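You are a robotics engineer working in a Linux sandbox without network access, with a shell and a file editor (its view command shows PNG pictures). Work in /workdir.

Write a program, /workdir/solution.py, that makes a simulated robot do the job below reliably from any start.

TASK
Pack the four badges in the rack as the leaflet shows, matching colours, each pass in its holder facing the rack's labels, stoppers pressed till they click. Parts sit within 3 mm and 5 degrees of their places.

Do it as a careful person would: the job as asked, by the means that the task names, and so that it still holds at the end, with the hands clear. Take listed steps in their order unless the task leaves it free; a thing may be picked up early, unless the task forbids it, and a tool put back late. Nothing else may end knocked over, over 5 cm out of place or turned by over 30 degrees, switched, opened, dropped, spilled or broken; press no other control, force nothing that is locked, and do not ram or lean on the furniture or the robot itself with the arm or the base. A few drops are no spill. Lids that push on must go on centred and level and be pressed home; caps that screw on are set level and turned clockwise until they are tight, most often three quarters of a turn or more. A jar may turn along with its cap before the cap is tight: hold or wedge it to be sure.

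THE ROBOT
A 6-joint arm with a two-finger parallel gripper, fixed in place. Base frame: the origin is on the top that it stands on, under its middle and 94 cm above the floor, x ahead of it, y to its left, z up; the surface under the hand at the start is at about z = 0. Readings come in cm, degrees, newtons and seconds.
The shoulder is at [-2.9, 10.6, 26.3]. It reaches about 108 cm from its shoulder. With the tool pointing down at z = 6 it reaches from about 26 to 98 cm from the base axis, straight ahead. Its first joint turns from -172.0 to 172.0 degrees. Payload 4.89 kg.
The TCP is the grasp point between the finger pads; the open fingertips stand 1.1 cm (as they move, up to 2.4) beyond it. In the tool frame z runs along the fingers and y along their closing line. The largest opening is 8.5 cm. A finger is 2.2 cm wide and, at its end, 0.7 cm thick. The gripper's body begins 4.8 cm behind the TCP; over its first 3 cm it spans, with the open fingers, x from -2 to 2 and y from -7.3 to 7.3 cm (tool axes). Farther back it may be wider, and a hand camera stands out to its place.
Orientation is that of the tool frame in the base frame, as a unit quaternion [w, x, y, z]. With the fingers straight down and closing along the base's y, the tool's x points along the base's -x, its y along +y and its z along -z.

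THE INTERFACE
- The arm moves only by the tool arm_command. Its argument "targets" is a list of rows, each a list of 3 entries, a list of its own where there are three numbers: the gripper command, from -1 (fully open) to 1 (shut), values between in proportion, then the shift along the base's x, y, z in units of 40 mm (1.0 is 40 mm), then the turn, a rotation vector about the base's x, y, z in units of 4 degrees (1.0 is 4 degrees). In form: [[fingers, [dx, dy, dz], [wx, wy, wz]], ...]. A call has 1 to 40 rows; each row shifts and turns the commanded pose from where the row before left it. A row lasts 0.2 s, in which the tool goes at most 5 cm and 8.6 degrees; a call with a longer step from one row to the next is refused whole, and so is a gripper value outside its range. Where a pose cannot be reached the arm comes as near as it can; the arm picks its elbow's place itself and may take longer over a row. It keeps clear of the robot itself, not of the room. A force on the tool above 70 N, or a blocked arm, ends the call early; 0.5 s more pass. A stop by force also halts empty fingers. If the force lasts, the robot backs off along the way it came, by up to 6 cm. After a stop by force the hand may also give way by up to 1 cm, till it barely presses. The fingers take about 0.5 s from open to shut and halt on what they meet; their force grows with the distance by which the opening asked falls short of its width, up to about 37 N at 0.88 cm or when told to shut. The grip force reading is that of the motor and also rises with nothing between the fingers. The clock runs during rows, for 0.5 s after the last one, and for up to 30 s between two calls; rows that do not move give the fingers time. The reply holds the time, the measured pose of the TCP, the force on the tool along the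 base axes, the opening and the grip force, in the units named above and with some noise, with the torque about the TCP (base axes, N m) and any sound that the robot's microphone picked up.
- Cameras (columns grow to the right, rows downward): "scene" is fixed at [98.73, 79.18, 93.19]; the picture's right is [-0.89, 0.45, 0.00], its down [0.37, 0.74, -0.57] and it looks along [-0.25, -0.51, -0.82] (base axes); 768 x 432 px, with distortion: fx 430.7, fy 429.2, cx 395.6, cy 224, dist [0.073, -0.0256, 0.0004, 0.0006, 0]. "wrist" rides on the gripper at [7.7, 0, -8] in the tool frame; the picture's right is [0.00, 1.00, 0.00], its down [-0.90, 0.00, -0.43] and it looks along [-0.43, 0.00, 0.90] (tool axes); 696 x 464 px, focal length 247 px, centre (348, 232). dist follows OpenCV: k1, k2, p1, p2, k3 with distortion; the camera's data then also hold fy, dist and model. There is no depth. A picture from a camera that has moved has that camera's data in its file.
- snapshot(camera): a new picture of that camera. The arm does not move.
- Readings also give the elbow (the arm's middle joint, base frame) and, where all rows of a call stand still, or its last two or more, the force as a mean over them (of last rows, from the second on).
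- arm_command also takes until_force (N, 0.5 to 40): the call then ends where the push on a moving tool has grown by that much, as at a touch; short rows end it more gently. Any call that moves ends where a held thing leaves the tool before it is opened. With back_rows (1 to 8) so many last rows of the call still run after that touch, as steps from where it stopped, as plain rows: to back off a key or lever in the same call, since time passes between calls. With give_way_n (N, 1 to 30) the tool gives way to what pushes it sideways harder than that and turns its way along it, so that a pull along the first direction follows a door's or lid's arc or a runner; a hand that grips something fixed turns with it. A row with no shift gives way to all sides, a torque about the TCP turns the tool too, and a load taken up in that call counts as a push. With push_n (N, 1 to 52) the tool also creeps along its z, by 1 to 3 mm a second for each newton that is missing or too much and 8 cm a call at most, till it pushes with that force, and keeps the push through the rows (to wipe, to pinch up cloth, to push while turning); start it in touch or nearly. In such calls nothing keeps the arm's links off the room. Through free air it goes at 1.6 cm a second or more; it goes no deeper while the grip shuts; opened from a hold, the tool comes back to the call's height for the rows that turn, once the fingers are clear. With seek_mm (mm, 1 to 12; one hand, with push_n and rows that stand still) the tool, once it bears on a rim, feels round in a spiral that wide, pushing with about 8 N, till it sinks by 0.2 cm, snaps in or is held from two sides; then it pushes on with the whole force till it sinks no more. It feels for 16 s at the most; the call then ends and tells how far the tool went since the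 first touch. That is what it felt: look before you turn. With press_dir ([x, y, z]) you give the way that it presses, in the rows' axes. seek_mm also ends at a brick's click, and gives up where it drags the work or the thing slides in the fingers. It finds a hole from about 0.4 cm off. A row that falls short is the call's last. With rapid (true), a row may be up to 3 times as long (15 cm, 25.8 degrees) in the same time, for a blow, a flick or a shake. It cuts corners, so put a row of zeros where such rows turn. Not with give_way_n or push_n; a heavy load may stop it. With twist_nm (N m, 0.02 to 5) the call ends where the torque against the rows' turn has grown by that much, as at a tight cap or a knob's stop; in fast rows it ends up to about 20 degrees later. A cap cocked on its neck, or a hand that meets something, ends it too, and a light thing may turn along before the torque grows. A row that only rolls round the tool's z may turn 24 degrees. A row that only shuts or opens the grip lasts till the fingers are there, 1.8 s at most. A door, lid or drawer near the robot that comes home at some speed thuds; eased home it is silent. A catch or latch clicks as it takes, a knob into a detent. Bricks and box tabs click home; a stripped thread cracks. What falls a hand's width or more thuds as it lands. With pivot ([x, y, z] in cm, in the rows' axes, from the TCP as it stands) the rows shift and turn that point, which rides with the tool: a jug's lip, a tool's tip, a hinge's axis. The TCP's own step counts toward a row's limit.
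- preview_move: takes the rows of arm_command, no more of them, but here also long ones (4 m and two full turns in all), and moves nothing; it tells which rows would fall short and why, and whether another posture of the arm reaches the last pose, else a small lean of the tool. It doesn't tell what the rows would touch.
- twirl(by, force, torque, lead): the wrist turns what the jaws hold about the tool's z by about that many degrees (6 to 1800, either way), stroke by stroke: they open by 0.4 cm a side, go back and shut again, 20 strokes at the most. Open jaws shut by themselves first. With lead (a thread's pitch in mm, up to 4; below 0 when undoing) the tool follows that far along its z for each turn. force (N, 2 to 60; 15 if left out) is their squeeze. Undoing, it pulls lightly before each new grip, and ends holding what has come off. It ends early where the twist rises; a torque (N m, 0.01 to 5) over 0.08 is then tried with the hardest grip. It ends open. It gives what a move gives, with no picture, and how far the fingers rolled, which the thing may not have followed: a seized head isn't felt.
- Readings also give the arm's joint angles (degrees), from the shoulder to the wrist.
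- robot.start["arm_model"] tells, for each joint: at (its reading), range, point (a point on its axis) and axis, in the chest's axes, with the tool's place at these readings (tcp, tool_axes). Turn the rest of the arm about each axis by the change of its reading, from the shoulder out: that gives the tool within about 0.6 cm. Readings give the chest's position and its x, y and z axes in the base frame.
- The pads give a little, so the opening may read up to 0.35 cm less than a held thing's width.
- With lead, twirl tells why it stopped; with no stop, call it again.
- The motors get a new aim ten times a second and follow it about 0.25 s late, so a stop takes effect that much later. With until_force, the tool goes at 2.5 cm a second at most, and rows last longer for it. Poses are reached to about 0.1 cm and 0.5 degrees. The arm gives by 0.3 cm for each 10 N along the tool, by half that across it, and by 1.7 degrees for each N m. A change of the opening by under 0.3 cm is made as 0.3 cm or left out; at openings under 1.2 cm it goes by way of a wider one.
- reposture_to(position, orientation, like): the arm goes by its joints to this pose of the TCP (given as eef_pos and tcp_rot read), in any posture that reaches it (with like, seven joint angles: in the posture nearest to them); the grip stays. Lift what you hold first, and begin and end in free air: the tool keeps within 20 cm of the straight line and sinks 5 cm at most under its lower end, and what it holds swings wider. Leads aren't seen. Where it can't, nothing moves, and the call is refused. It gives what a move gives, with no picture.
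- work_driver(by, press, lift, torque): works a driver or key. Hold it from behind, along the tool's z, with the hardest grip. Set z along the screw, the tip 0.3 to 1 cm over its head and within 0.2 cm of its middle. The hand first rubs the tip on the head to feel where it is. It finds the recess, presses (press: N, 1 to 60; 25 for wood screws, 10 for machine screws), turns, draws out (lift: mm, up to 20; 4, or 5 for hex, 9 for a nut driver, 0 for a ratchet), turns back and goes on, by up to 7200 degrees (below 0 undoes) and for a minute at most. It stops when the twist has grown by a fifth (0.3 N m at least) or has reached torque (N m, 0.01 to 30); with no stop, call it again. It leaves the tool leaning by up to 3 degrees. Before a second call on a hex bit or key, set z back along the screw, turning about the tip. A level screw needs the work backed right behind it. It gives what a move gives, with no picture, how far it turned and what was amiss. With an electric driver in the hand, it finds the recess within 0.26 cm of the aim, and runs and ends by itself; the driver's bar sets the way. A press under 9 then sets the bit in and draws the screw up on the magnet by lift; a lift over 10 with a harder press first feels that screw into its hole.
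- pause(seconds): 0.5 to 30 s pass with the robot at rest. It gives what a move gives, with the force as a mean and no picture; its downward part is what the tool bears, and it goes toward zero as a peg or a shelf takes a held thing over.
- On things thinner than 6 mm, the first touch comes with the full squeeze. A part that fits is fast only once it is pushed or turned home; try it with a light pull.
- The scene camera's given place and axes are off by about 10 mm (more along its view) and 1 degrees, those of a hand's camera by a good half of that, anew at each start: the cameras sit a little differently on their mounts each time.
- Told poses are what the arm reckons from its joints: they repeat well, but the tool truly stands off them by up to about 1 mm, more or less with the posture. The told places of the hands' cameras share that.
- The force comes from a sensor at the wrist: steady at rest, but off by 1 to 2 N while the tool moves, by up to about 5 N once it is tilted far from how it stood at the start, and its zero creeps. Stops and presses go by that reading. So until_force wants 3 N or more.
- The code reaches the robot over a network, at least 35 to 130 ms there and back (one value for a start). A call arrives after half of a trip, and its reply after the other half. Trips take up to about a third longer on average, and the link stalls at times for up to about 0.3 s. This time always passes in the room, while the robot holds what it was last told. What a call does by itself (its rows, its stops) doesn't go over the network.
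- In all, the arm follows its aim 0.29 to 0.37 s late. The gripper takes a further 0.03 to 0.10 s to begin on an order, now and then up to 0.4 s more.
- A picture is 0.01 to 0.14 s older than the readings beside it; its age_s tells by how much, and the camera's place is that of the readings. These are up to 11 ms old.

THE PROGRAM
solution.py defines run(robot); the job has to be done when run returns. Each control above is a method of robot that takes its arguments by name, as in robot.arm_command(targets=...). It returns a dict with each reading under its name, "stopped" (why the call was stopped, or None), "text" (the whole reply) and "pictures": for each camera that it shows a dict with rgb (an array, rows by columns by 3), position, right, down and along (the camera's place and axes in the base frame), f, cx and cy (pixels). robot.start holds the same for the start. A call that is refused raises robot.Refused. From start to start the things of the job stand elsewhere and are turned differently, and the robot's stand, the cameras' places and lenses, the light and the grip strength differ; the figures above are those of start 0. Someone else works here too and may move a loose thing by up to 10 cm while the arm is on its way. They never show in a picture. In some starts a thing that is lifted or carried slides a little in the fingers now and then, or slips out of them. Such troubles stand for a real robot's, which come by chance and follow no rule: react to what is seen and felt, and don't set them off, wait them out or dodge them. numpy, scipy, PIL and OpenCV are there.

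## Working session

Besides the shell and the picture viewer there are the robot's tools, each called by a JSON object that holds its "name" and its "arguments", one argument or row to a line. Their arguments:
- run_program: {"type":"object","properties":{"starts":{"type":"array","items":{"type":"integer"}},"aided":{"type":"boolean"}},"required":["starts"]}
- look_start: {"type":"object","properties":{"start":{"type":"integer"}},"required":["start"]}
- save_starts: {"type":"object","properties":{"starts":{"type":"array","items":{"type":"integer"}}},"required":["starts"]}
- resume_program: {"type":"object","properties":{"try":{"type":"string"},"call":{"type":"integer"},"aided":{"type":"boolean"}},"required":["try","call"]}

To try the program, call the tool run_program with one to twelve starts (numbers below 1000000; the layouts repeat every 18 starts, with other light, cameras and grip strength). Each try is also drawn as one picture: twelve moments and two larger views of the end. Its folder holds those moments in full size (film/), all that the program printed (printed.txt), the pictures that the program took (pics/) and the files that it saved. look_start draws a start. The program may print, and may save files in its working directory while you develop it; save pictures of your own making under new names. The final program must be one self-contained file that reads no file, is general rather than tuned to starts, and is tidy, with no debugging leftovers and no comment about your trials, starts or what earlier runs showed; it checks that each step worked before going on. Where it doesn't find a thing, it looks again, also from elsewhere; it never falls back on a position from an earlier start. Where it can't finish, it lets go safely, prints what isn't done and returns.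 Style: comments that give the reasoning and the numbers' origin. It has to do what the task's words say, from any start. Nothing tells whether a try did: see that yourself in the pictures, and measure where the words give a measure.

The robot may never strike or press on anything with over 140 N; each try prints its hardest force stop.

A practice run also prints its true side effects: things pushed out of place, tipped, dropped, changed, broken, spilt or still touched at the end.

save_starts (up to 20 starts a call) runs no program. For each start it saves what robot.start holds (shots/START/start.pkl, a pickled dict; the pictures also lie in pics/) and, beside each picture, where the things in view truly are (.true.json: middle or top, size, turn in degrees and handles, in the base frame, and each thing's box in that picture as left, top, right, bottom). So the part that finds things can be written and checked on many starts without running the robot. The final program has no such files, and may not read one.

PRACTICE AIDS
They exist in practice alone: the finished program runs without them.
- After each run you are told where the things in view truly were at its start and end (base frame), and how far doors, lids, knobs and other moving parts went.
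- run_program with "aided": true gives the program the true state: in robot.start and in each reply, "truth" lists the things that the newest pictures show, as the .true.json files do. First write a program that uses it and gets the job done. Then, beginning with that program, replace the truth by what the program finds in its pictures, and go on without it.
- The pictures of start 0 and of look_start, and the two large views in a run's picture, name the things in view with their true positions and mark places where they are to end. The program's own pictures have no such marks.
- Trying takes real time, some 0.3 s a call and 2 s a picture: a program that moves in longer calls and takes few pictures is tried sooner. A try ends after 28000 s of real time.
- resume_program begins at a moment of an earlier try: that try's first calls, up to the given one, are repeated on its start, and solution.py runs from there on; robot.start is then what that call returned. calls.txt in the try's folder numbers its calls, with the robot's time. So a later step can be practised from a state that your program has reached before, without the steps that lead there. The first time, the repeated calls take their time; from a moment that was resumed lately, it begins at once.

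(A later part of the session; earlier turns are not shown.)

```bash
cd /workdir && cat src/f_kit.py
```

```text
# ------------------------------------------------------------------------- finding the kit

# log(red / green), log(blue / green) and log lightness against the table, as the wrist camera shows them.
COLOURS = {"orange": (0.55, -0.8, -0.95), "black": (0.12, -0.15, -1.35),
           "blue": (-0.25, 0.35, -0.95), "green": (-0.25, -0.4, -1.0)}
# For each coloured kind: the patch that shows its colour, lines that cross a mark on one face only,
# and the spread along them that parts the marked face from the plain one (below 0: the back is marked).
# A pass's front goes from white to its band (over 0.2 against under 0.07); a holder's back has a clip
# (over 0.11 against under 0.06).
MARKS = {PASS: (patch(2.0, 0.1, 7.0, 7.9), patch(1.8, 0.1, 4.7, 7.7).swapaxes(0, 1), 0.14),
         BUNDLE: (patch(2.8, 0.6, 3.2, 4.8), patch(1.4, 0.2, 6.6, 8.6), -0.08)}


def hue(tints):
    """One colour from several views of a patch, in the terms of COLOURS."""
    red, green, blue = np.average([colour for _, colour in tints], 0, [weight for weight, _ in tints])
    return np.array([red - green, blue - green, (red + green + blue) / 3])


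def name_colours(hues, names):
    """Gives each hue another of the names; None unless one way of doing so is clearly the best."""
    ways = sorted((np.sum(np.subtract(hues, [COLOURS[name] for name in way]) ** 2), way)
                  for way in itertools.permutations(names))
    # Swapping even the two closest of the four colours adds over 0.5.
    return ways[0][1] if len(ways) == 1 or ways[1][0] - ways[0][0] > 0.3 else None


def part_tints(views, kind, pose, hiders):
    """The tints of a part's coloured patch, on both of its faces."""
    return [t for side in (0, 180) for t in tint(views, pose @ turn(z=side), MARKS[kind][0], (0, 1, 0), hiders)]


def facing(views, kind, pose, hiders):
    """Above 0 if a part's front is where the pose has it, below if its back is; a close look counts about 1."""
    _, lines, limit = MARKS[kind]
    return sum(weight * front * np.sign(limit) * np.clip(2 * np.log(spread / abs(limit)), -1, 1) for front in (1, -1)
               for weight, spread in pattern(views, pose @ turn(z=90 - 90 * front), lines, hiders))


def likeness(views, kind, colour, pose, hiders):
    """How much the colours at a pose look like those of the part, 0 to 1."""
    if kind in MARKS:
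        tints = part_tints(views, kind, pose, hiders)
        # Turned up to the lamp, a colour looks up to twice as strong.
        errors = [min(np.sum((hue([t]) - np.multiply(COLOURS[colour], (k, k, 1))) ** 2) for k in (1, 1.5, 2))
                  for t in tints]
        return np.exp(-np.array(errors)).sum() / max(len(tints), 2)
    # A sleeve's floor is bluer than its open mouth, by 0.1 or more.
    ends = [[t for side in (UP, -UP) for t in tint(views, pose, filled([block(0, 0, 3, 0.4, z, z)], 0.4), side, hiders)]
            for z in (0.1, 11.5)]
    return 0.8 if not all(ends) or (hue(ends[0]) - hue(ends[1])) @ (-1, 1, 0) < 0 else 1


class Stray:
    """A part that has fallen; its pose is None as long as it has not been found."""

    def __init__(self, kind, colour):
        self.kind, self.colour, self.pose = kind, colour, None
        self.spot = None                # where it was lost or last seen
        self.fresh = False              # whether it has just been seen, so that its pose can be trusted
        self.searches = 0               # how often it was sought again, with nothing else left to do


class Stand:
    """A stand, and the parts still in it as {slot: (colour, turn of the part's front)}."""

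    def __init__(self, kind, pose):
        self.kind, self.pose = kind, pose
        self.parts = {slot: (None, 0) for slot in kind.slots}
        self.studied = False
        self.home = None                # where it stood before it was pulled nearer

    def part(self, slot):
        return self.pose @ shift(*slot, 1.0) @ turn(z=self.parts[slot][1])


class Kit:
    """What is known of the things on the table, and the looks that find it out."""

    def __init__(self, arm):
        self.arm, self.rack, self.leaflet = arm, None, None
        self.stands, self.stoppers, self.strays = {}, [], []
        self.explored = False
        self.labels = []                # each pocket's colour
        self.packed = [0] * 4           # how many of the four steps are done at each pocket

    def things(self, *without, sight=False):
        """All known things but the named ones, as (pose, blocks) that bar the arm or else the sight."""
        # The arm keeps off the rack and the stands as wholes, unless a fallen part may lie between their walls.
        things, fine = {}, sight or self.strays
        if self.rack is not None:
            things["rack"] = self.rack, RACK.blocks if fine else [RACK.blocks[0], block(0, 0, 20.5, 1.75, 0, 4)]
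            things.update({k: (self.rack, [self.badge(k)]) for k in range(4) if self.packed[k]})
        if self.leaflet is not None:
            things["board"] = self.leaflet @ LEAFLET_LEAN, [block(0, -0.25, 21.8, 0.25, 0, 29.9)]
            things["prop"] = self.leaflet, [block(0, -10, 15, 10, 0, 1), block(0, -13, 11, 6, 0, 9)]
        for kind, stand in self.stands.items():
            things[kind] = stand.pose, kind.stand.blocks if fine else [block(0, 0, *kind.base, 0, kind.top)]
            half_x, half_y, height = kind.size
            for slot in stand.parts:
                things[kind, slot] = stand.part(slot), kind.opaque if sight else [block(0, 0, half_x, half_y + 0.4, 0, height)]
        for k, pose in enumerate(self.stoppers):
            things[STOPPER, k] = pose, [STOPPER.body]
        for stray in self.strays:
            if stray.pose is not None:
                things[stray] = stray.pose, stray.kind.opaque if sight else [stray.kind.body]
        return [thing for name, thing in things.items() if name not in without]

    def room(self, *without):
        return Room(self.things(*without))

    def hiders(self, *without):
        return self.things(*without, sight=True)

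    def stand_hiders(self, stand):
        """What would hide a stand at a pose: the other things, and the parts that move with it."""
        kind = stand.kind
        others = self.hiders(kind, *((kind, slot) for slot in stand.parts))
        return lambda pose: others + [(pose @ shift(*slot, 1.0), kind.opaque) for slot in stand.parts]

    def rack_hiders(self, held):
        others = self.hiders("rack", *range(4)) + held
        return lambda pose: others + [(pose, [self.badge(k) for k in range(4) if self.packed[k]])]

    def badge(self, k):
        return block(POCKET_X[k], 0, *SLEEVE.size[:2], 0, RIM + 1.2 * (self.packed[k] > 3))

    def on_table(self, points):
        """Whether the points lie among the things, and so on the table, whose edges are not known."""
        corners = [apply(pose, corners_of(*b)) for pose, blocks in self.things("board") for b in blocks]
        hull = cv2.convexHull(np.vstack(corners + [np.zeros((1, 3))])[:, :2].astype(np.float32))
        return all(cv2.pointPolygonTest(hull, p[:2].tolist(), True) > -0.5 for p in points)

    def free_places(self, near, half_x, half_y, *without):
        """Places on the table, the nearest first, with a patch of this size and 2 cm more clear round them."""
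        room, patch_points = self.room(*without), filled([block(0, 0, half_x, half_y, 3, 3)], 2)
        spots = [apply(self.rack, (x, y, 0)) for x in range(-40, 41, 4) for y in range(-40, 21, 4)]
        for spot in sorted(spots, key=lambda spot: np.linalg.norm(spot - near[:3, 3])):
            for yaw in range(0, 360, 45):
                place = flat(*spot[:2], yaw_of(near) + yaw)
                around = apply(place, patch_points)
                if room.distance(around).min() > 2.9 and self.on_table(around):
                    yield place

    def handy_places(self, stray, half_x, half_y):
        """Free places for a stray, beginning in its direction at the middle of the arm's reach."""
        spot = SHOULDER[:2] + 65 * unit(stray.pose[:2, 3] - SHOULDER[:2])
        return self.free_places(flat(*spot, 0), half_x, half_y, stray)

    def look_at(self, point, azimuth, slant, distance=28, span=(0, 0, 0)):
        """A view of the point from about this side and slant, as a list; empty if the arm can't get it.

        It also takes in the places that lie span to either side of the point.
        """
        arm, room = self.arm, self.room()
        outward = np.degrees(np.arctan2(point[1], point[0] - SHOULDER[0]))
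        leans = sorted(itertools.product((0, -20, 20, -40, -60), (0, -25, 25)), key=np.linalg.norm)
        for aside, extra in itertools.product((0, -20, 20, -40, 40), (0, 8)):
            eye = point + apply(turn(z=azimuth + aside) @ turn(y=slant), UP * (distance + extra))
            for ahead, across in leans:
                tools = [turn(z=outward) @ turn(across, ahead) @ turn(z=yaw) @ DOWN for yaw in range(0, 360, 20)]
                for tool in sorted(tools, key=lambda tool: gap(tool, arm.pose)[1]):
                    tool[:3, 3] = eye - apply(tool, arm.mount.true[:3, 3])
                    x, y, z = apply(inv(tool @ arm.mount.true), point + np.outer((0, -1, 1), span)).T
                    # The point has to show above the fingers, with room round it.
                    if (abs(x[0]) < 0.7 * z[0] and -0.5 * z[0] < y[0] < -0.22 * z[0] and tool[2, 3] > 15
                            and (abs(x) < 1.3 * z).all() and (abs(y + 0.35 * z) < 0.4 * z).all()
                            and room.admits([tool], 8.5, 2) and arm.route(tool, room)):
                        arm.travel(tool, room)
                        return [arm.look()]
        return []

    def look_over(self, pose):
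        """A view from nearly straight above, leaning to the robot's side."""
        return self.look_at(pose[:3, 3], np.degrees(np.arctan2(-pose[1, 3], -pose[0, 3])), 10, 34)

    def sweep(self, radius, height, azimuths):
        """Views along an arc high over the table, with the pictures' long side pointing outward."""
        arm, room, views = self.arm, self.room(), []
        for azimuth in sorted(azimuths, reverse=bool(azimuth_of(arm.pose) > np.mean(azimuths))):
            tool = flat(*SHOULDER[:2], azimuth) @ shift(radius, 0, height) @ turn(z=-90) @ DOWN
            if room.admits([tool], 8.5, 2) and room.swings([arm.joints[0], inverse(tool)[0]], 1):
                arm.travel(tool, room)
                views.append(arm.look())
        return views

    def survey(self):
        """Views all over the table, from lower down than the first ones."""
        return self.sweep(64, 47, range(-80, 101, 20))     # farther round, the robot's mast is in the way

    def roll_views(self, point, height):
        """Four views from one place over the point.  Only the last joint turns, so that the arm's
        own error, which changes with its posture, is the same in all of them."""
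        room, joints = self.room(), None
        outward = np.degrees(np.arctan2(point[1], point[0] - SHOULDER[0]))
        rolls = np.array([-135, -45, 45, 135]) * (1 if self.arm.joints[5] < 0 else -1)
        for level in range(height, 45, 3):
            joints = perch(flat(*point[:2], outward) @ DOWN, level)
            tools = [forward([*joints[:5], roll])[0] for roll in rolls] if joints is not None else []
            if tools and all(room.admits([tool], 8.5, 2) for tool in tools):
                return [self.arm.travel(tool, room) or self.arm.look() for tool in tools]
        return []

    def explore(self):
        """Finds the rack, calibrates the camera on it, and finds everything else."""
        arm = self.arm
        if self.rack is None:           # with nothing known, the hand goes straight up, above the 27 cm of the leaflet
            arm.rise(max(45 - arm.pose[2, 3], 0), step=4)
        self.stands, self.stoppers = {}, []
        _TAG[0] = 'survey'  #DBG
        views = []
        # The shoulder could swing into the leaflet, too, so the arm goes no farther right than the rack.
        for azimuth in range(90, -91, -30):
            views += self.sweep(52, 58, [azimuth])
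            score, rack = rough_rack(views)
            if score > 0.8 and azimuth < azimuth_of(rack) + 15:
                break
        if score < 0.55:
            views += self.survey()
            score, rack = rough_rack(views)
        if score < 0.55:
            raise Trouble("the rack was not found")
        _TAG[0] = 'high'  #DBG
        high = self.roll_views(rack[:3, 3], 32)
        views += high
        fit = calibrate(views, rack, 4)
        self.rack = fit.pose
        log('high calibration', xyy(self.rack), fit.support, arm.mount.true[:3, 3])  #DBG
        if fit.support < SURE:
            raise Trouble("the views of the rack do not agree")
        self.find_leaflet(views)
        _TAG[0] = 'survey'  #DBG
        views += self.sweep(52, 58, [azimuth - 30, azimuth - 60])
        if not self.read_labels(views):
            for side, x in itertools.product((-90, 90), (-10, 10)):
                views += self.look_at(apply(self.rack, (x, 0, 0)), yaw_of(self.rack) + side, 20, 40)
            if not self.read_labels(views):
                raise Trouble("the rack's labels could not be read")
        for kind in (SLEEVE, BUNDLE, PASS):
            if not self.find_stand(kind, views, self.rack, 60):
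                views += self.survey()
                if not self.find_stand(kind, views, self.rack, 90):
                    raise Trouble(f"the stand of the {kind.name}s was not found")
        # The inserts need the camera right to 0.05 cm at close range, so it is calibrated again there.
        _TAG[0] = 'low'  #DBG
        ends = sorted((apply(self.rack, (x, 0, 0)) for x in (-7, 7)), key=np.linalg.norm)
        low = self.roll_views(ends[0], 17)
        fit = fit_mount(low + high, self.rack, self.hiders("rack"))
        log('low calibration', xyy(fit.pose), fit.support, arm.mount.true[:3, 3])  #DBG
        if fit.support < 0.65:          # a true fit has over 0.8, a trapped one about 0.5
            raise Trouble("the camera could not be calibrated")
        self.rack = fit.pose
        views += low
        self.leaflet = fit_leaflet(views, self.leaflet).pose
        self.spot_stoppers(views, self.rack, 65)
        self.explored = True
        for pose in self.stoppers: tcheck('stopper', 'stopper', pose, 1.7)  #DBG

    def read_labels(self, views):
        """Turns the rack's frame so that y points to the labels; returns whether their colours were clear."""
        hiders, sides = self.hiders(), []
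        for rack in (self.rack, self.rack @ turn(z=180)):
            tints = [tint(views, rack @ shift(x), filled([block(0, 2.55, 3.6, 0.3, 1.25, 1.25)], 0.3), UP, hiders)
                     + tint(views, rack @ shift(x), patch(3.6, 1.8, 1.9, 3.4), (0, 1, 0), hiders) for x in POCKET_X]
            seen = [hue(t) for t in tints if t]
            sides.append((np.std(seen, 0).sum() if len(seen) > 1 else 0, rack, seen))
        spread, self.rack, seen = max(sides, key=lambda side: side[0])
        log('labels', [round(float(s[0]), 2) for s in sides], np.array(seen))  #DBG
        # Plain wood spreads by 0.15, the labels by about 1.
        self.labels = name_colours(seen, COLOURS) if spread > 0.4 and len(seen) == 4 else None
        return bool(self.labels)

    def find_leaflet(self, views):
        """The leaflet faces the rack from one side, and is found only so that the arm keeps off it."""
        beside = [(apply(self.rack, (0, -32 * side, 0)), 22, yaw_of(self.rack) + 90 - 90 * side + np.arange(-27, 28, 1.5))
                  for side in (1, -1)]
        for regions in (beside, [(self.rack[:3, 3], 70, np.arange(0, 360, 2))]):
            fits = [fit_leaflet(views, pose)
                    for region in regions for _, pose in search(views, LEAFLET, *region, 5, cell=0.5)]
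            # Up to a fifth of the points lie on some edge by chance.
            best = max(fits, key=lambda fit: (fit.support - 0.2) * sum(len(match.points) for match in fit.matches))
            log('leaflet', xyy(best.pose), [round(float(f.support), 2) for f in fits])  #DBG
            if best.support > FOUND:
                self.leaflet = best.pose
                return
        raise Trouble("the leaflet, which the arm has to keep off, was not found")

    def find_stand(self, kind, views, near, radius):
        """Puts a stand at its likeliest place where no other wooden thing is; returns whether there was one."""
        others = Room([(self.rack, [block(0, 0, 21.2, 3.2, 0, 4)])] + [
            (s.pose, [block(0, 0, *k.base, 0, 4)]) for k, s in self.stands.items() if k is not kind])
        for score, pose in search(views, kind.stand, near[:2, 3], radius, range(0, 180, 4), 60, 0.5, wooden=True):
            if score > 0.3 and others.distance(apply(pose, kind.stand.points) * (1, 1, 0) + 2 * UP).min() > -1:
                log('stand', kind.name, xyy(pose), score)  #DBG
                stand = self.stands.setdefault(kind, Stand(kind, pose))
                stand.pose = pose if (inv(stand.pose) @ pose)[0, 0] > 0 else pose @ turn(z=180)
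                return True
        return False

    def study(self, kind):
        """Looks at a stand from both sides for its exact place and its parts' colours and fronts.

        Returns how far it stands from where it was thought to be.
        """
        stand = self.stands[kind]
        _TAG[0] = 'study ' + kind.name  #DBG
        before, views = stand.pose, []
        # 30 degrees sees well over the nearer row.  One view alone can't tell the slots' edges apart.
        for sides, slant, distance in (((-90, 90), 30, 28), ((-90, 90), 12, 34), ((-130, -50, 50, 130), 38, 34)):
            for side in sides:
                views += self.look_at(apply(stand.pose, (0, 0, 5)), yaw_of(stand.pose) + side, slant, distance,
                                      span=9 * stand.pose[:3, 0])
            if len(views) < 2:
                continue
            fit = relocate(views, kind.stand, stand.pose, self.stand_hiders(stand))
            if fit.support < SURE and self.find_stand(kind, views, before, 20):
                fit = locate(views, kind.stand, stand.pose, *NEAR, self.stand_hiders(stand))
            stand.pose = fit.pose if fit.support > FOUND else before
            log('studied', kind.name, xyy(fit.pose), fit.support, len(views))  #DBG
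            unread = kind in MARKS and any(colour is None for colour, _ in stand.parts.values())
            if fit.support > SURE and (not unread or self.read_parts(stand, views)):
                break
        else:
            raise Trouble(f"the {kind.name}s in their stand could not be made out")
        if stand.home is not None and gap(before, stand.pose)[0] > 2:
            stand.home = stand.pose @ inv(before) @ stand.home  # someone else has moved it
        stand.studied = True
        for slot in stand.parts: tcheck(str(stand.parts[slot]), kind.name, stand.part(slot), kind.size[2])  #DBG
        return gap(before, stand.pose)[0]

    def study_rack(self):
        """Looks at the whole rack from two places.  Returns how far it stands from where it was thought to be.

        The hand holds a part and does not turn for this, since a part that hangs askew may swivel in the fingers.
        """
        def shown(tool):
            x, y, z = apply(inv(tool @ arm.mount.true) @ self.rack, RACK.points).T
            return np.mean((abs(x) < 1.2 * z) & (-0.85 * z < y) & (y < 0.45 * z))   # the rest is the gripper's

        _TAG[0] = 'study rack'  #DBG
        arm, room, views = self.arm, self.room(), []
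        axes = shift(*-arm.aim[:3, 3]) @ arm.aim
        for y in (-12, 12, -26, 26, 0):     # the far side may be out of reach
            tools = [shift(*apply(self.rack, (x, y, z))) @ axes for x in range(-40, 41, 4) for z in (30, 36)]
            for tool in sorted(tools, key=lambda tool: gap(tool, arm.pose)[0] / 200 - shown(tool)):
                if len(views) < 2 and shown(tool) > 0.4 and room.admits([tool], 8.5, 2) and arm.route(tool, room):
                    arm.travel(tool, room)
                    views.append(arm.look())
                    break
        fit = relocate(views, RACK, self.rack, self.rack_hiders([]))
        log('! studied rack', xyy(inv(self.rack) @ fit.pose), fit.support, len(views))  #DBG
        if fit.support < FOUND:
            raise Trouble("the rack was not found again")
        moved, self.rack = gap(self.rack, fit.pose)[0], fit.pose
        return moved

    def read_parts(self, stand, views):
        """Finds each part's colour and front.  Returns whether the views showed them well enough."""
        parts = [(views, stand.kind, stand.pose @ shift(*slot, 1.0), self.hiders((stand.kind, slot)))
                 for slot in stand.parts]
        tints, votes = [part_tints(*part) for part in parts], [facing(*part) for part in parts]
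        # A part whose own faces tell little is taken to face as the others in its stand do.
        log('votes', np.array(votes, float))  #DBG
        votes = np.array(votes) + 0.25 * sum(votes)
        wanted = [c for c, done in zip(self.labels, self.packed) if done == STEPS.index(stand.kind)]
        colours = all(tints) and name_colours([hue(t) for t in tints], wanted)
        log('hues', np.array([hue(t) for t in tints if t]), colours, 'votes', votes)  #DBG
        if not colours or np.abs(votes).min() < 0.4:
            return False
        for slot, colour, vote in zip(list(stand.parts), colours, votes):
            stand.parts[slot] = colour, 0 if vote > 0 else 180
        return True

    def spot_stoppers(self, views, near, radius):
        """Adds the stoppers within the radius that are not known yet, the surest first."""
        hiders, taken = self.hiders(), self.room()
        top = filled([block(0, 0, 3.6, 0.6, 1.7, 1.7)], 0.6)
        found = []
        for score, pose in search(views, STOPPER_HEAD, near[:2, 3], radius, range(0, 180, 5), 30, 0.35, hiders=hiders):
            fit = Fit(views, STOPPER_HEAD, pose, hiders=hiders)
            tints = tint(views, fit.pose, top, UP, hiders)
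            if fit.support > 0.4: log('  stopper?', xyy(fit.pose), score, fit.support, hue(tints) if tints else None)  #DBG
            if tints and fit.support > SURE and taken.distance(apply(fit.pose, top)).min() > 0:
                # A stopper's top is white.  It is darker than the table only in a shadow, and then has to fit
                # all the better: true ones reach 1.25 to 1.9 by this measure, other edges up to 1.2.
                merit = score + fit.support + min(hue(tints)[2], 0)
                if merit > 1.22 and np.abs(hue(tints)[:2]).max() < 0.2:
                    found.append((merit, fit.pose))
        for _, pose in sorted(found, key=lambda f: -f[0]):
            if (len(self.stoppers) < sum(done < 4 for done in self.packed)
                    and self.room().distance(apply(pose, top)).min() > 0):
                self.stoppers.append(pose)

    def seek_stoppers(self):
        """Looks for a missing stopper: from high up again, then more closely all round the rack."""
        _TAG[0] = 'seek'  #DBG
        self.spot_stoppers(self.survey(), self.rack, 75)
        for y, x in itertools.product((-20, 10), (0, 30, -30, 55, -55)):
            if not self.stoppers:
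                spot = self.rack @ shift(x, y)
                self.spot_stoppers(self.look_over(spot), spot, 24)
        if not self.stoppers:
            raise Trouble("a stopper was not found")

    def look_round(self, point, count, slant, distance):
        return [view for azimuth in range(slant, slant + 360, 360 // count)
                for view in self.look_at(point, azimuth, slant, distance)]

    def back_in_stand(self, stray, views):
        """Whether a stray stands straight in a slot of its stand; if so it counts as the stand's again."""
        kind, stand, hiders = stray.kind, self.stands[stray.kind], self.hiders(stray)
        for slot in set(kind.slots) - set(stand.parts):
            pose = stand.pose @ shift(*slot, 1.0)
            support = Fit(views, FALLEN[kind], pose, (0.02, 0.02, 0.02, 0.3, 0.05, 0.05), hiders=hiders).support
            vote = facing(views, kind, pose, hiders) if kind in MARKS else 1
            log('  in slot?', slot, round(support, 2), vote, likeness(views, kind, stray.colour, pose, hiders))  #DBG
            if support > FOUND and abs(vote) > 0.2 and likeness(views, kind, stray.colour, pose, hiders) > 0.4:
                stand.parts[slot] = stray.colour, 0 if vote > 0 else 180
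                self.strays.remove(stray)
                return True
        return False

    def track_down(self, stray, spot):
        """Looks for a stray round a spot, and then round its likeliest place until closer looks bear that out."""
        def credit(pose):
            as_expected = expected is not None and gap(pose, expected)[0] < 1.5
            return likeness(views, kind, stray.colour, pose, hiders) * (1.5 if as_expected else 1)

        def best(guesses, centre, radius):
            guesses = guesses + guess_fallen(views, kind, things, centre, radius)
            if kind is SLEEVE:          # upright on the table, it is too faint to show single edges
                guesses += [pose for _, pose in search(views, FALLEN[kind], centre, radius, range(0, 180, 5), 20, 0.35)
                            if Room(things).distance(apply(pose, FALLEN[kind].points + UP)).min() > 0][:5]
            merit, pose = fit_fallen(views, kind, guesses, Room(things), hiders, credit)  #DBG
            if pose is not None: log('! tracked', len(views), round(merit, 2), apply(pose, (0, 0, kind.size[2] / 2)), 'z', pose[:3, 2], 'y', pose[:3, 1]); tcheck('tracked', kind.name, pose, kind.size[2])  #DBG
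            return merit, pose  #DBG
            return fit_fallen(views, kind, guesses, Room(things), hiders, credit)

        kind, expected, things, hiders = stray.kind, stray.pose, self.things(stray), self.hiders(stray)
        stray.spot, stray.pose, stray.fresh = np.r_[spot[:2], 3], None, False
        _TAG[0] = 'track ' + kind.name  #DBG
        views = self.look_round(stray.spot, 6, 22, 36)
        if self.back_in_stand(stray, views):
            return
        # True fits score 0.25 to 0.75, and false ones up to 0.38.
        merit, pose = best([] if expected is None else [expected @ turn(x=a) for a in range(-27, 28, 9)], stray.spot, 28)
        if merit < 0.38:
            views += self.survey()
            merit, pose = best([] if pose is None else [pose], stray.spot, 50)
        for slant in (30, 14, 38):
            if merit < 0.15:
                break
            stray.pose, before = pose, apply(pose, (0, 0, kind.size[2] / 2))
            views = views[-7:] + self.look_round(before, 4, slant, 26)
            merit, pose = best([pose, pose @ upended(kind)], before, 12)
            middle = apply(pose, (0, 0, kind.size[2] / 2))
            vote = facing(views, kind, pose, hiders) if kind in MARKS else 1
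            if merit > 0.2 and np.linalg.norm(middle - before) < 1 and abs(vote) > 0.4:
                # Whatever reaches down to the table rests on it.
                lowest = apply(pose, FALLEN[kind].points)[:, 2].min()
                stray.pose = raised(pose, -lowest * (lowest < 0.4)) @ turn(z=0 if vote > 0 else 180)
                stray.spot, stray.fresh = middle, True
                return
        stray.pose = None
```

```bash
cd /workdir && cat src/c_vision.py
```

```text
# --------------------------------------------------------------------------------- seeing

def finger_tip(opening):
    """How far the fingertips stand beyond the TCP: they swing on 5.7 cm links."""
    return np.sqrt(5.715 ** 2 - (opening / 2 - 0.49) ** 2) - 3.3 + 0.1 * opening / 8.5


def hand_blocks(opening):
    """The gripper in the tool frame: pad, finger and links of each side, and the palm."""
    tip, y = finger_tip(opening), opening / 2
    side = [((-1.1, y, tip - 3.75), (1.1, y + 0.7, tip)),
            ((-1.35, y + 0.4, tip - 6.0), (1.35, y + 1.5, tip - 1.3)),
            ((-1.35, y + 0.4, tip - 6.0), (1.35, y + 3.0, tip - 4.0)),
            ((-2.0, y - 0.3, tip - 8.0), (2.0, y + 3.3, tip - 4.9)),
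            ((-2.0, 0.0, -9.0), (2.0, 5.8 + 0.3 * y, -4.8))]
    mirrored = [((a[0], -b[1], a[2]), (b[0], -a[1], b[2])) for a, b in side]
    return np.array(side + mirrored + [((-3.8, -3.8, -9.0), (2.0, 3.8, -4.8))])


def corners_of(low, high):
    return np.array(list(itertools.product(*zip(low, high))))


class Mount:
    """Where the wrist camera sits on the tool: as the robot tells it, and as measured."""

    def __init__(self, start):
        picture, model = start["pictures"]["wrist"], start["arm_model"]
        tool = pose_of(np.add(model["tcp"], start["chest position"]), model["tool_axes"])
        self.told = inv(tool) @ camera_pose(picture)
        # One reading's turn is rough; the camera's axes on the tool are known to be these.
        self.told[:3, :3] = (turn(y=-25.45) @ turn(z=90))[:3, :3]
        self.true = self.told.copy()
        self.margin = 30                # px kept clear round the gripper until it is calibrated


def camera_pose(picture):
    return pose_of(picture["position"], [picture["right"], picture["down"], picture["along"]])


class View:
    """A wrist picture, with the tool's pose and the opening at which it was taken."""

    def __init__(self, picture, opening, mount):
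        self.rgb, self.opening, self.mount = picture["rgb"], opening, mount
        self.tool = camera_pose(picture) @ inv(mount.told)
        self.f = picture["f"]
        self.centre = np.array([picture["cx"], picture["cy"]]) - 0.5    # pixel middles are whole
        # The square root evens out the grain between light and dark.
        self.image = cv2.GaussianBlur(np.sqrt(self.rgb.astype(np.float32) + 4), (0, 0), 0.6)
        rows = cv2.blur(self.image, (1, 5))
        self.grain = float(np.median(np.linalg.norm(np.diff(rows[::3], axis=1), axis=2)))
        self._free = None

    @property
    def camera(self):
        return self.tool @ self.mount.true

    def pixels(self, in_camera):
        return in_camera[..., :2] / np.maximum(in_camera[..., 2:], 0.5) * self.f + self.centre

    def project(self, points):
        return self.pixels(apply(inv(self.camera), points))

    @property
    def free(self):
        """1 where the picture shows the room and not the gripper."""
        if self._free is None or self._free[0] != self.mount.margin:
            mask = np.zeros(self.rgb.shape[:2], np.uint8)
            for low, high in hand_blocks(self.opening):
                uv = self.pixels(apply(inv(self.mount.true), corners_of(low, high)))
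                cv2.fillConvexPoly(mask, cv2.convexHull(np.round(uv).astype(np.int32)), 1)
            mask = cv2.distanceTransform(1 - mask, cv2.DIST_L2, 3) > self.mount.margin
            mask[:4] = mask[-4:] = mask[:, :4] = mask[:, -4:] = False
            self._free = self.mount.margin, mask.astype(np.uint8)
        return self._free[1]

    def in_sight(self, points, hiders):
        """Which points are hidden from the camera by none of the (pose, blocks)."""
        seen = np.ones(len(points), bool)
        for pose, blocks in hiders:
            if len(blocks) and seen.any():
                back = inv(pose)
                seen[seen] = ~blocked(apply(back, points[seen]), apply(back, self.camera[:3, 3]), blocks)
        return seen

    def shows(self, points, hiders=()):
        """Which points lie in the picture, hidden neither by the gripper nor by the hiders."""
        in_camera = apply(inv(self.camera), points)
        u, v = np.round(self.pixels(in_camera)).astype(int).T
        rows, columns = self.free.shape
        seen = (in_camera[:, 2] > 2) & (self.free[v.clip(0, rows - 1), u.clip(0, columns - 1)] > 0)
        seen[seen] = self.in_sight(points[seen], hiders)
        return seen

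    def colours(self, points):
        return sample(self.image, self.project(points)[None])[0] ** 2

    def white(self):
        """The table's colour: that of the picture's lighter part."""
        colours = self.image[::4, ::4][self.free[::4, ::4] > 0] ** 2
        return np.median(colours[colours.sum(1) >= np.percentile(colours.sum(1), 50)], 0)

    def edges(self):
        """Each pixel's edge as its strength, 0 to 1, times the cosine and sine of twice its direction."""
        edges = doubled_slopes(self.image, 0.05 + self.grain)
        return cv2.GaussianBlur(np.dstack([edges.real, edges.imag]), (0, 0), 1.0) * self.free[..., None]

    def woodness(self):
        """0 to 1.  Wood's log(red / green) lies about 0.2 above that of the table and the floor."""
        warm = cv2.GaussianBlur(2 * np.log(self.image[..., 0] / self.image[..., 1]), (0, 0), 1)
        return np.clip((warm - np.median(warm[self.free > 0]) - 0.06) / 0.07, 0, 1)


def sample(image, uv, how=cv2.INTER_LINEAR):
    uv = uv.astype(np.float32)
    return cv2.remap(image, uv[..., 0], uv[..., 1], how, borderMode=cv2.BORDER_REPLICATE)


def doubled_slopes(image, faint):
    """exp(2i * direction) of the image's slope, fading out where that is under faint."""
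    slope = cv2.Sobel(image, -1, 1, 0, scale=1 / 8) + 1j * cv2.Sobel(image, -1, 0, 1, scale=1 / 8)
    doubled = (slope ** 2).sum(2)
    return doubled / (np.abs(doubled) + faint ** 2)


def blocked(points, eye, blocks):
    """Whether the sight lines from the points to the eye pass through any of the blocks."""
    rays = eye - points
    rays[np.abs(rays) < 1e-9] = 1e-9
    blocks = np.asarray(blocks, float)
    a = (blocks[:, 0] + 0.03 - points[:, None]) / rays[:, None]
    b = (blocks[:, 1] - 0.03 - points[:, None]) / rays[:, None]
    enter, leave = np.minimum(a, b).max(2), np.maximum(a, b).min(2)
    return ((leave > enter) & (leave > 0) & (enter < 1)).any(1)


def nearest_edges(view, uv, tangent, reach):
    """For each pixel the normal, the way along it to the likeliest edge, and a weight, 0 to 1."""
    normal = np.c_[-tangent[:, 1], tangent[:, 0]]
    steps = np.arange(-reach - 1, reach + 1.01, 0.5)
    across = uv[:, None] + normal[:, None] * steps[:, None]
    profile = sum(sample(view.image, across + k * tangent[:, None], cv2.INTER_CUBIC) for k in range(-2, 3)) / 5
    slope, steps = np.linalg.norm(profile[:, 2:] - profile[:, :-2], axis=2), steps[1:-1]
    middle = slope[:, 1:-1]
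    merit = middle * np.exp(-0.5 * (steps[1:-1] / (0.6 * reach)) ** 2)
    merit *= (middle >= slope[:, 2:]) & (middle > slope[:, :-2])
    row, best = np.arange(len(uv)), merit.argmax(1) + 1
    a, b, c = (slope[row, best + k] for k in (-1, 0, 1))
    offset = steps[best] + 0.25 * (a - c) / np.minimum(a - 2 * b + c, -1e-6)
    weight = np.clip((b - 2 * view.grain) / (0.15 + 2 * view.grain), 0, 1) * (merit.max(1) > 0)
    return normal, np.where(weight > 0, offset, 0), weight


Match = collections.namedtuple("Match", "view points tangents normal edge weight")


def match_edges(view, shape, pose, reach, hiders=()):
    """The shape's visible points, each with the picture's edge next to it (or None)."""
    points = apply(pose, shape.points)
    uv = view.project(points)
    along = view.project(points + 0.1 * shape.tangents @ pose[:3, :3].T) - uv
    length = np.linalg.norm(along, axis=1)
    seen = view.shows(points, [(pose, shape.blocks), *hiders]) & (length > 0.1)
    if not seen.any():
        return None
    normal, offset, weight = nearest_edges(view, uv[seen], along[seen] / length[seen, None], reach)
    return Match(view, shape.points[seen], shape.tangents[seen], normal, uv[seen] + normal * offset[:, None], weight)


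def misfit(match, pose):
    """Pixel distances from the edges, and how they change with the thing's and the camera's pose."""
    view, points, _, normal, edge, _ = match
    to_camera = inv(view.camera) @ pose
    c = apply(to_camera, points)
    pull = np.c_[normal, -(normal * c[:, :2]).sum(1) / c[:, 2]] * (view.f / c[:, 2:])
    own, degree = pull @ to_camera[:3, :3], np.pi / 180
    slopes = np.c_[own, np.cross(points, own) * degree, -pull, np.cross(pull, c) * degree]
    return ((view.pixels(c) - edge) * normal).sum(1), slopes


def settle(matches, pose, doubt, spread, moved):
    """Robust Gauss-Newton steps on the pose and, with twelve doubts, on the camera's mount too.

    doubt holds how unsure the first guess is (cm and degrees, in the thing's axes; 0 is fixed),
    spread the pixel distance at which an edge counts half, moved the corrections so far.
    """
    free = np.flatnonzero(doubt)
    stiffness = 1 / np.asarray(doubt, float)[free] ** 2
    for _ in range(3):
        errors, slopes = (np.concatenate(part) for part in zip(*(misfit(m, pose) for m in matches)))
        weight = np.concatenate([m.weight for m in matches]) / (1 + (errors / spread) ** 2)
        slopes, change = slopes[:, free], np.zeros(12)
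        change[free] = -np.linalg.solve(slopes.T @ (slopes * weight[:, None]) + np.diag(stiffness),
                                        slopes.T @ (weight * errors) + stiffness * moved[free])
        moved += change
        pose = pose @ shift(*change[:3]) @ turn(*change[3:6])
        if len(doubt) > 6:
            mount = matches[0].view.mount
            mount.true = mount.true @ shift(*change[6:9]) @ turn(*change[9:])
    return pose


ON_TABLE = (1.0, 1.0, 0, 0, 0, 5.0)     # doubts of a thing that can only slide and turn
CALIBRATION = ON_TABLE + (0.3,) * 6     # the same, and those of the camera's mount
NEAR, FAR = (3.5, 4), (13, 24)          # cm and degrees to search: for a thing left alone, and one that was moved
FOUND, SURE = 0.4, 0.55                 # the least support of a fit: where a thing is expected, and anywhere


class Fit:
    """A shape's pose refined on the edges in some views.

    support is the share of its visible points that lie on an edge: the lesser of the shares
    along and across it, since a thing that has slid along itself still matches its long edges.
    """

    def __init__(self, views, shape, pose, doubt=ON_TABLE, reaches=(3, 2, 2), hiders=()):
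        self.pose, self.support, self.matches = pose, 0.0, []
        moved = np.zeros(12)
        for reach in reaches:
            matches = [m for m in (match_edges(v, shape, self.pose, reach, hiders) for v in views) if m]
            if not matches:
                return
            self.pose = settle(matches, self.pose, doubt, 0.2 * reach, moved)
        hits = np.concatenate([m.weight * (np.abs(misfit(m, self.pose)[0]) < 1) for m in matches])
        along = np.concatenate([np.abs(m.tangents[:, 0]) > 0.7 for m in matches])
        self.support = min(hits[part].sum() / max(part.sum(), 6) for part in (along, ~along))
        self.matches = matches


def edge_field(views, origin, cell, size, z, wooden, hiders):
    """The edges in the level plane z as a map: strength times exp(2i * direction)."""
    y, x = np.mgrid[:size[0], :size[1]]
    grid = np.dstack([origin[0] + cell * x, origin[1] + cell * y, np.full(size, z)])
    field, total = np.zeros(size, np.complex64), np.full(size, 1e-9, np.float32)
    for view in views:
        uv = view.project(grid)
        coarse = grid[::4, ::4]
        seen = view.shows(coarse.reshape(-1, 3), hiders).reshape(coarse.shape[:2])
        if not seen.any():
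            continue
        seen = np.repeat(np.repeat(seen, 4, 0), 4, 1)[:size[0], :size[1]] & (sample(view.free, uv) > 0)
        distance = np.linalg.norm(grid - view.camera[:3, 3], axis=2)
        blur = 0.4 * cell * view.f / distance[seen].min(initial=100)
        image = sample(cv2.GaussianBlur(view.image, (0, 0), blur), uv)
        edges = doubled_slopes(image, 0.4 if wooden else 0.12)
        if wooden:
            edges *= sample(cv2.dilate(view.woodness(), np.ones((5, 5))), uv)
        weight = seen * (50 / distance) ** 3
        field += edges * weight
        total += weight
    return field / total


def search(views, shape, centre, radius, yaws, count, cell=0.4, wooden=False, hiders=(), showing=()):
    """The likeliest poses of a shape on the table, by correlating its level edges with the views'.

    showing tells for each view which of the shape's points it would show, where that is known.
    """
    points, tangents = shape.points, shape.tangents
    extent = np.linalg.norm(points[:, :2], axis=1).max()
    size = (cv2.getOptimalDFTSize(int(2 * (radius + extent) / cell) + 2),) * 2
    origin = np.asarray(centre[:2]) - cell * (size[0] // 2)
    heights = np.where(np.abs(tangents[:, 2]) < 1e-6, points[:, 2].round(2), np.nan)
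    groups = [([view], seen) for view, seen in zip(views, showing)] or [(views, True)]
    layers = [(seen & (heights == z), fft.fft2(edge_field(group, origin, cell, size, z, wooden, hiders)))
              for group, seen in groups for z in np.unique(heights[heights >= 0])]
    best, best_yaw = np.full(size, -1.0), np.zeros(size)
    for yaw in yaws:
        column, row = np.round(apply(turn(z=yaw), points)[:, :2] / cell).astype(int).T
        normal = -((tangents[:, 0] + 1j * tangents[:, 1]) * np.exp(1j * np.radians(yaw))) ** 2
        product = 0
        for here, spectrum in layers:
            stencil = np.zeros(size, np.complex64)
            np.add.at(stencil, (row[here], column[here]), normal[here])
            product = product + spectrum * fft.fft2(stencil).conj()
        score = fft.ifft2(product).real / max(sum(here.sum() for here, _ in layers), 1)
        best_yaw[score > best] = yaw
        best = np.maximum(best, score)
    y, x = np.mgrid[:size[0], :size[1]] * cell + origin[::-1, None, None]
    best[np.hypot(x - centre[0], y - centre[1]) > radius] = -1
    found = []
    for _ in range(count):
        at = np.unravel_index(best.argmax(), size)
        found.append((best[at], flat(x[at], y[at], best_yaw[at])))
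        best[np.hypot(x - x[at], y - y[at]) < (3 * cell if showing else 2.0)] = -1
    return found


def locate(views, shape, pose, radius, spin, hiders, wooden=True):
    """The best fit of a shape within a radius and a turn of a pose; hiders(pose) tells what hides it.

    Edges side by side trap a fit that starts 0.3 cm off, so it starts from several likely places,
    and again from all round the best of them.
    """
    def best(guesses, *fits):
        # A rack that is one pocket off fits as well as the true one, but it explains fewer edges.
        return max([*fits, *(Fit(views, shape, guess, hiders=hiders(guess)) for guess in guesses)],
                   key=lambda fit: fit.support * sum(len(match.points) for match in fit.matches))

    cell = 0.15 if radius < 5 else 0.3
    yaws = yaw_of(pose) + np.arange(-spin, spin + 0.1, 6 * cell)
    showing = [view.in_sight(apply(pose, shape.points), [(pose, shape.blocks), *hiders(pose)]) for view in views]
    likely = search(views, shape, pose[:2, 3], radius, yaws, 6, cell, wooden, showing=showing)
    fit = best([pose] + [guess for _, guess in likely])
    for hop in (0.5, 0.25):
        fit = best((fit.pose @ shift(x, y) for x, y in itertools.product((0, -hop, hop), repeat=2)), fit)
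    return fit


def relocate(views, shape, pose, hiders):
    """The best fit of a wooden shape that is only roughly known, or that someone may have moved."""
    return locate(views, shape, locate(views, shape, pose, *FAR, hiders).pose, *NEAR, hiders)


def confirm(view, shape, pose, hiders, wooden=True):
    """The pose, slightly corrected, if one close view bears it out; None if that view leaves a doubt."""
    fit = Fit([view], shape, pose, (0.08, 0.08, 0, 0, 0, 0.5), hiders=hiders(pose))
    # From close up few edges show, and a false fit may gain up to 0.2 on the true one.
    rival = max(locate([view], shape, pose, *reach, hiders, wooden).support for reach in (NEAR, FAR))
    log('check', xyy(inv(pose) @ fit.pose), round(rival, 2), round(fit.support, 2))  #DBG
    return fit.pose if fit.support > max(FOUND, rival - 0.22) else None


def wood_map(views, origin, cell, size):
    """The wood that the views show, from above, at about the height of the rack's walls."""
    y, x = np.mgrid[:size[0], :size[1]]
    grid = np.dstack([origin[0] + cell * x, origin[1] + cell * y, np.full(size, 2.5)])
    wood, total = np.zeros(size, np.float32), np.full(size, 1e-9, np.float32)
    for view in views:
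        in_camera = apply(inv(view.camera), grid)
        uv = view.pixels(in_camera)
        steepness = view.camera[2, 3] / np.linalg.norm(in_camera, axis=2)
        weight = (in_camera[..., 2] > 2) * sample(view.free, uv, cv2.INTER_NEAREST) * steepness ** 8
        wood += weight * sample(view.woodness(), uv)
        total += weight
    return wood / total


def rough_rack(views):
    """(score, pose) of the rack, as the only bar of wood 42 cm long with bare table round it.

    A whole rack scores over 0.9 from above and over 0.55 from afar; other wood, seen from afar, up to 0.75.
    """
    origin, cell = (-40, -110), 0.6
    wood = wood_map(views, origin, cell, (366, 260))
    y, x = np.mgrid[-43:44, -43:44] * cell
    best, pose = 0.0, None
    for yaw in range(0, 180, 3):
        along, across = np.abs(apply(turn(z=-yaw), np.dstack([x, y, 0 * x]))[..., :2]).transpose(2, 0, 1)
        bar = (along < 21) & (across < 2.2)
        ring = (along < 24) & (across < 7) & ((along > 22) | (across > 4.5))
        score = cv2.filter2D(wood, -1, (bar / bar.sum() - ring / ring.sum()).astype(np.float32))
        row, column = np.unravel_index(score.argmax(), score.shape)
        if score[row, column] > best:
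            best, pose = score[row, column], flat(origin[0] + cell * column, origin[1] + cell * row, yaw)
    return best, pose


def fit_leaflet(views, pose):
    board = pose @ LEAFLET_LEAN, [block(0, -0.3, 20, 0.2, 1, 29)]   # from behind it hides its own lines
    return Fit(views, LEAFLET, pose, (2, 2, 0, 0, 0, 3), (6, 4, 3, 2), [board])


def fit_mount(views, rack, hiders=()):
    """The joint fit of the rack's pose and the camera's mount.

    Edges side by side trap it as well, most of all along the camera's view, so it starts again from all round.
    """
    def attempt(seat, pose):
        mount.true = seat
        return Fit(views, RACK, pose, CALIBRATION, (4, 3, 2, 2), hiders), mount.true

    mount = views[0].mount
    fit, seat = attempt(mount.true, rack)
    for hop in (0.8, 0.4):
        hops = [shift(*way * hop * side) for way in (*np.eye(3), 2 * UP) for side in (-1, 1)]
        # The first fit stands unless another is clearly better.
        fit, seat = max([(fit, seat), *(attempt(step @ seat, fit.pose) for step in hops)],
                        key=lambda other: other[0].support + 0.02 * (other[0] is fit))
    mount.true = seat
    return fit


def calibrate(views, rack, leeway):
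    """Measures the camera's mount on the rack, seen with the hand turned in different ways.

    Each view first finds the rack by itself, within leeway of the given pose; then one rack pose
    and one mount have to explain the edges of all of them.  Returns that joint fit.
    """
    matches = []
    for view in views:
        if view.shows(apply(rack, RACK.points)).mean() > 0.4:
            (_, pose), = search([view], RACK, rack[:2, 3], leeway, yaw_of(rack) + np.arange(-5, 6), 1, wooden=True)
            fit = Fit([view], RACK, pose, (1, 1, 1, 0, 0, 3), (4, 3, 2))
            if fit.support > 0.4:
                matches += fit.matches
    if len(matches) < 2:
        raise Trouble("the rack shows in too few pictures to calibrate the camera")
    moved = np.zeros(12)
    for spread in (20, 4, 1):
        rack = settle(matches, rack, CALIBRATION, spread, moved)
    views[0].mount.margin = 5
    return fit_mount([match.view for match in matches], rack)


def squarely(views, pose, points, normal, hiders):
    """The views of a flat patch on a thing, as (view, weight, points, which show); a close look weighs about 1."""
    points, normal = apply(pose, points), pose[:3, :3] @ normal
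    for view in views:
        sight = view.camera[:3, 3] - points.reshape(-1, 3).mean(0)
        distance = np.linalg.norm(sight)
        seen = view.shows(points.reshape(-1, 3), hiders).reshape(points.shape[:-1])
        if seen.mean() > 0.6 and sight @ normal > 0.28 * distance:
            yield view, sight @ normal / distance * (35 / distance) ** 3, points, seen


def tint(views, pose, points, normal, hiders):
    """The colour of a flat patch against the table's, as (weight, log ratios) for each view of it."""
    return [(weight, np.log(np.median(view.colours(points[seen]), 0) / view.white))
            for view, weight, points, seen in squarely(views, pose, points, normal, hiders)]


def pattern(views, pose, lines, hiders):
    """How much the log colour varies along some lines on a face, as (weight, spread) for each full view of it."""
    return [(weight, np.log([view.colours(line) for line in points]).std(1).mean())
            for view, weight, points, seen in squarely(views, pose, lines, (0, 1, 0), hiders) if seen.all()]
```

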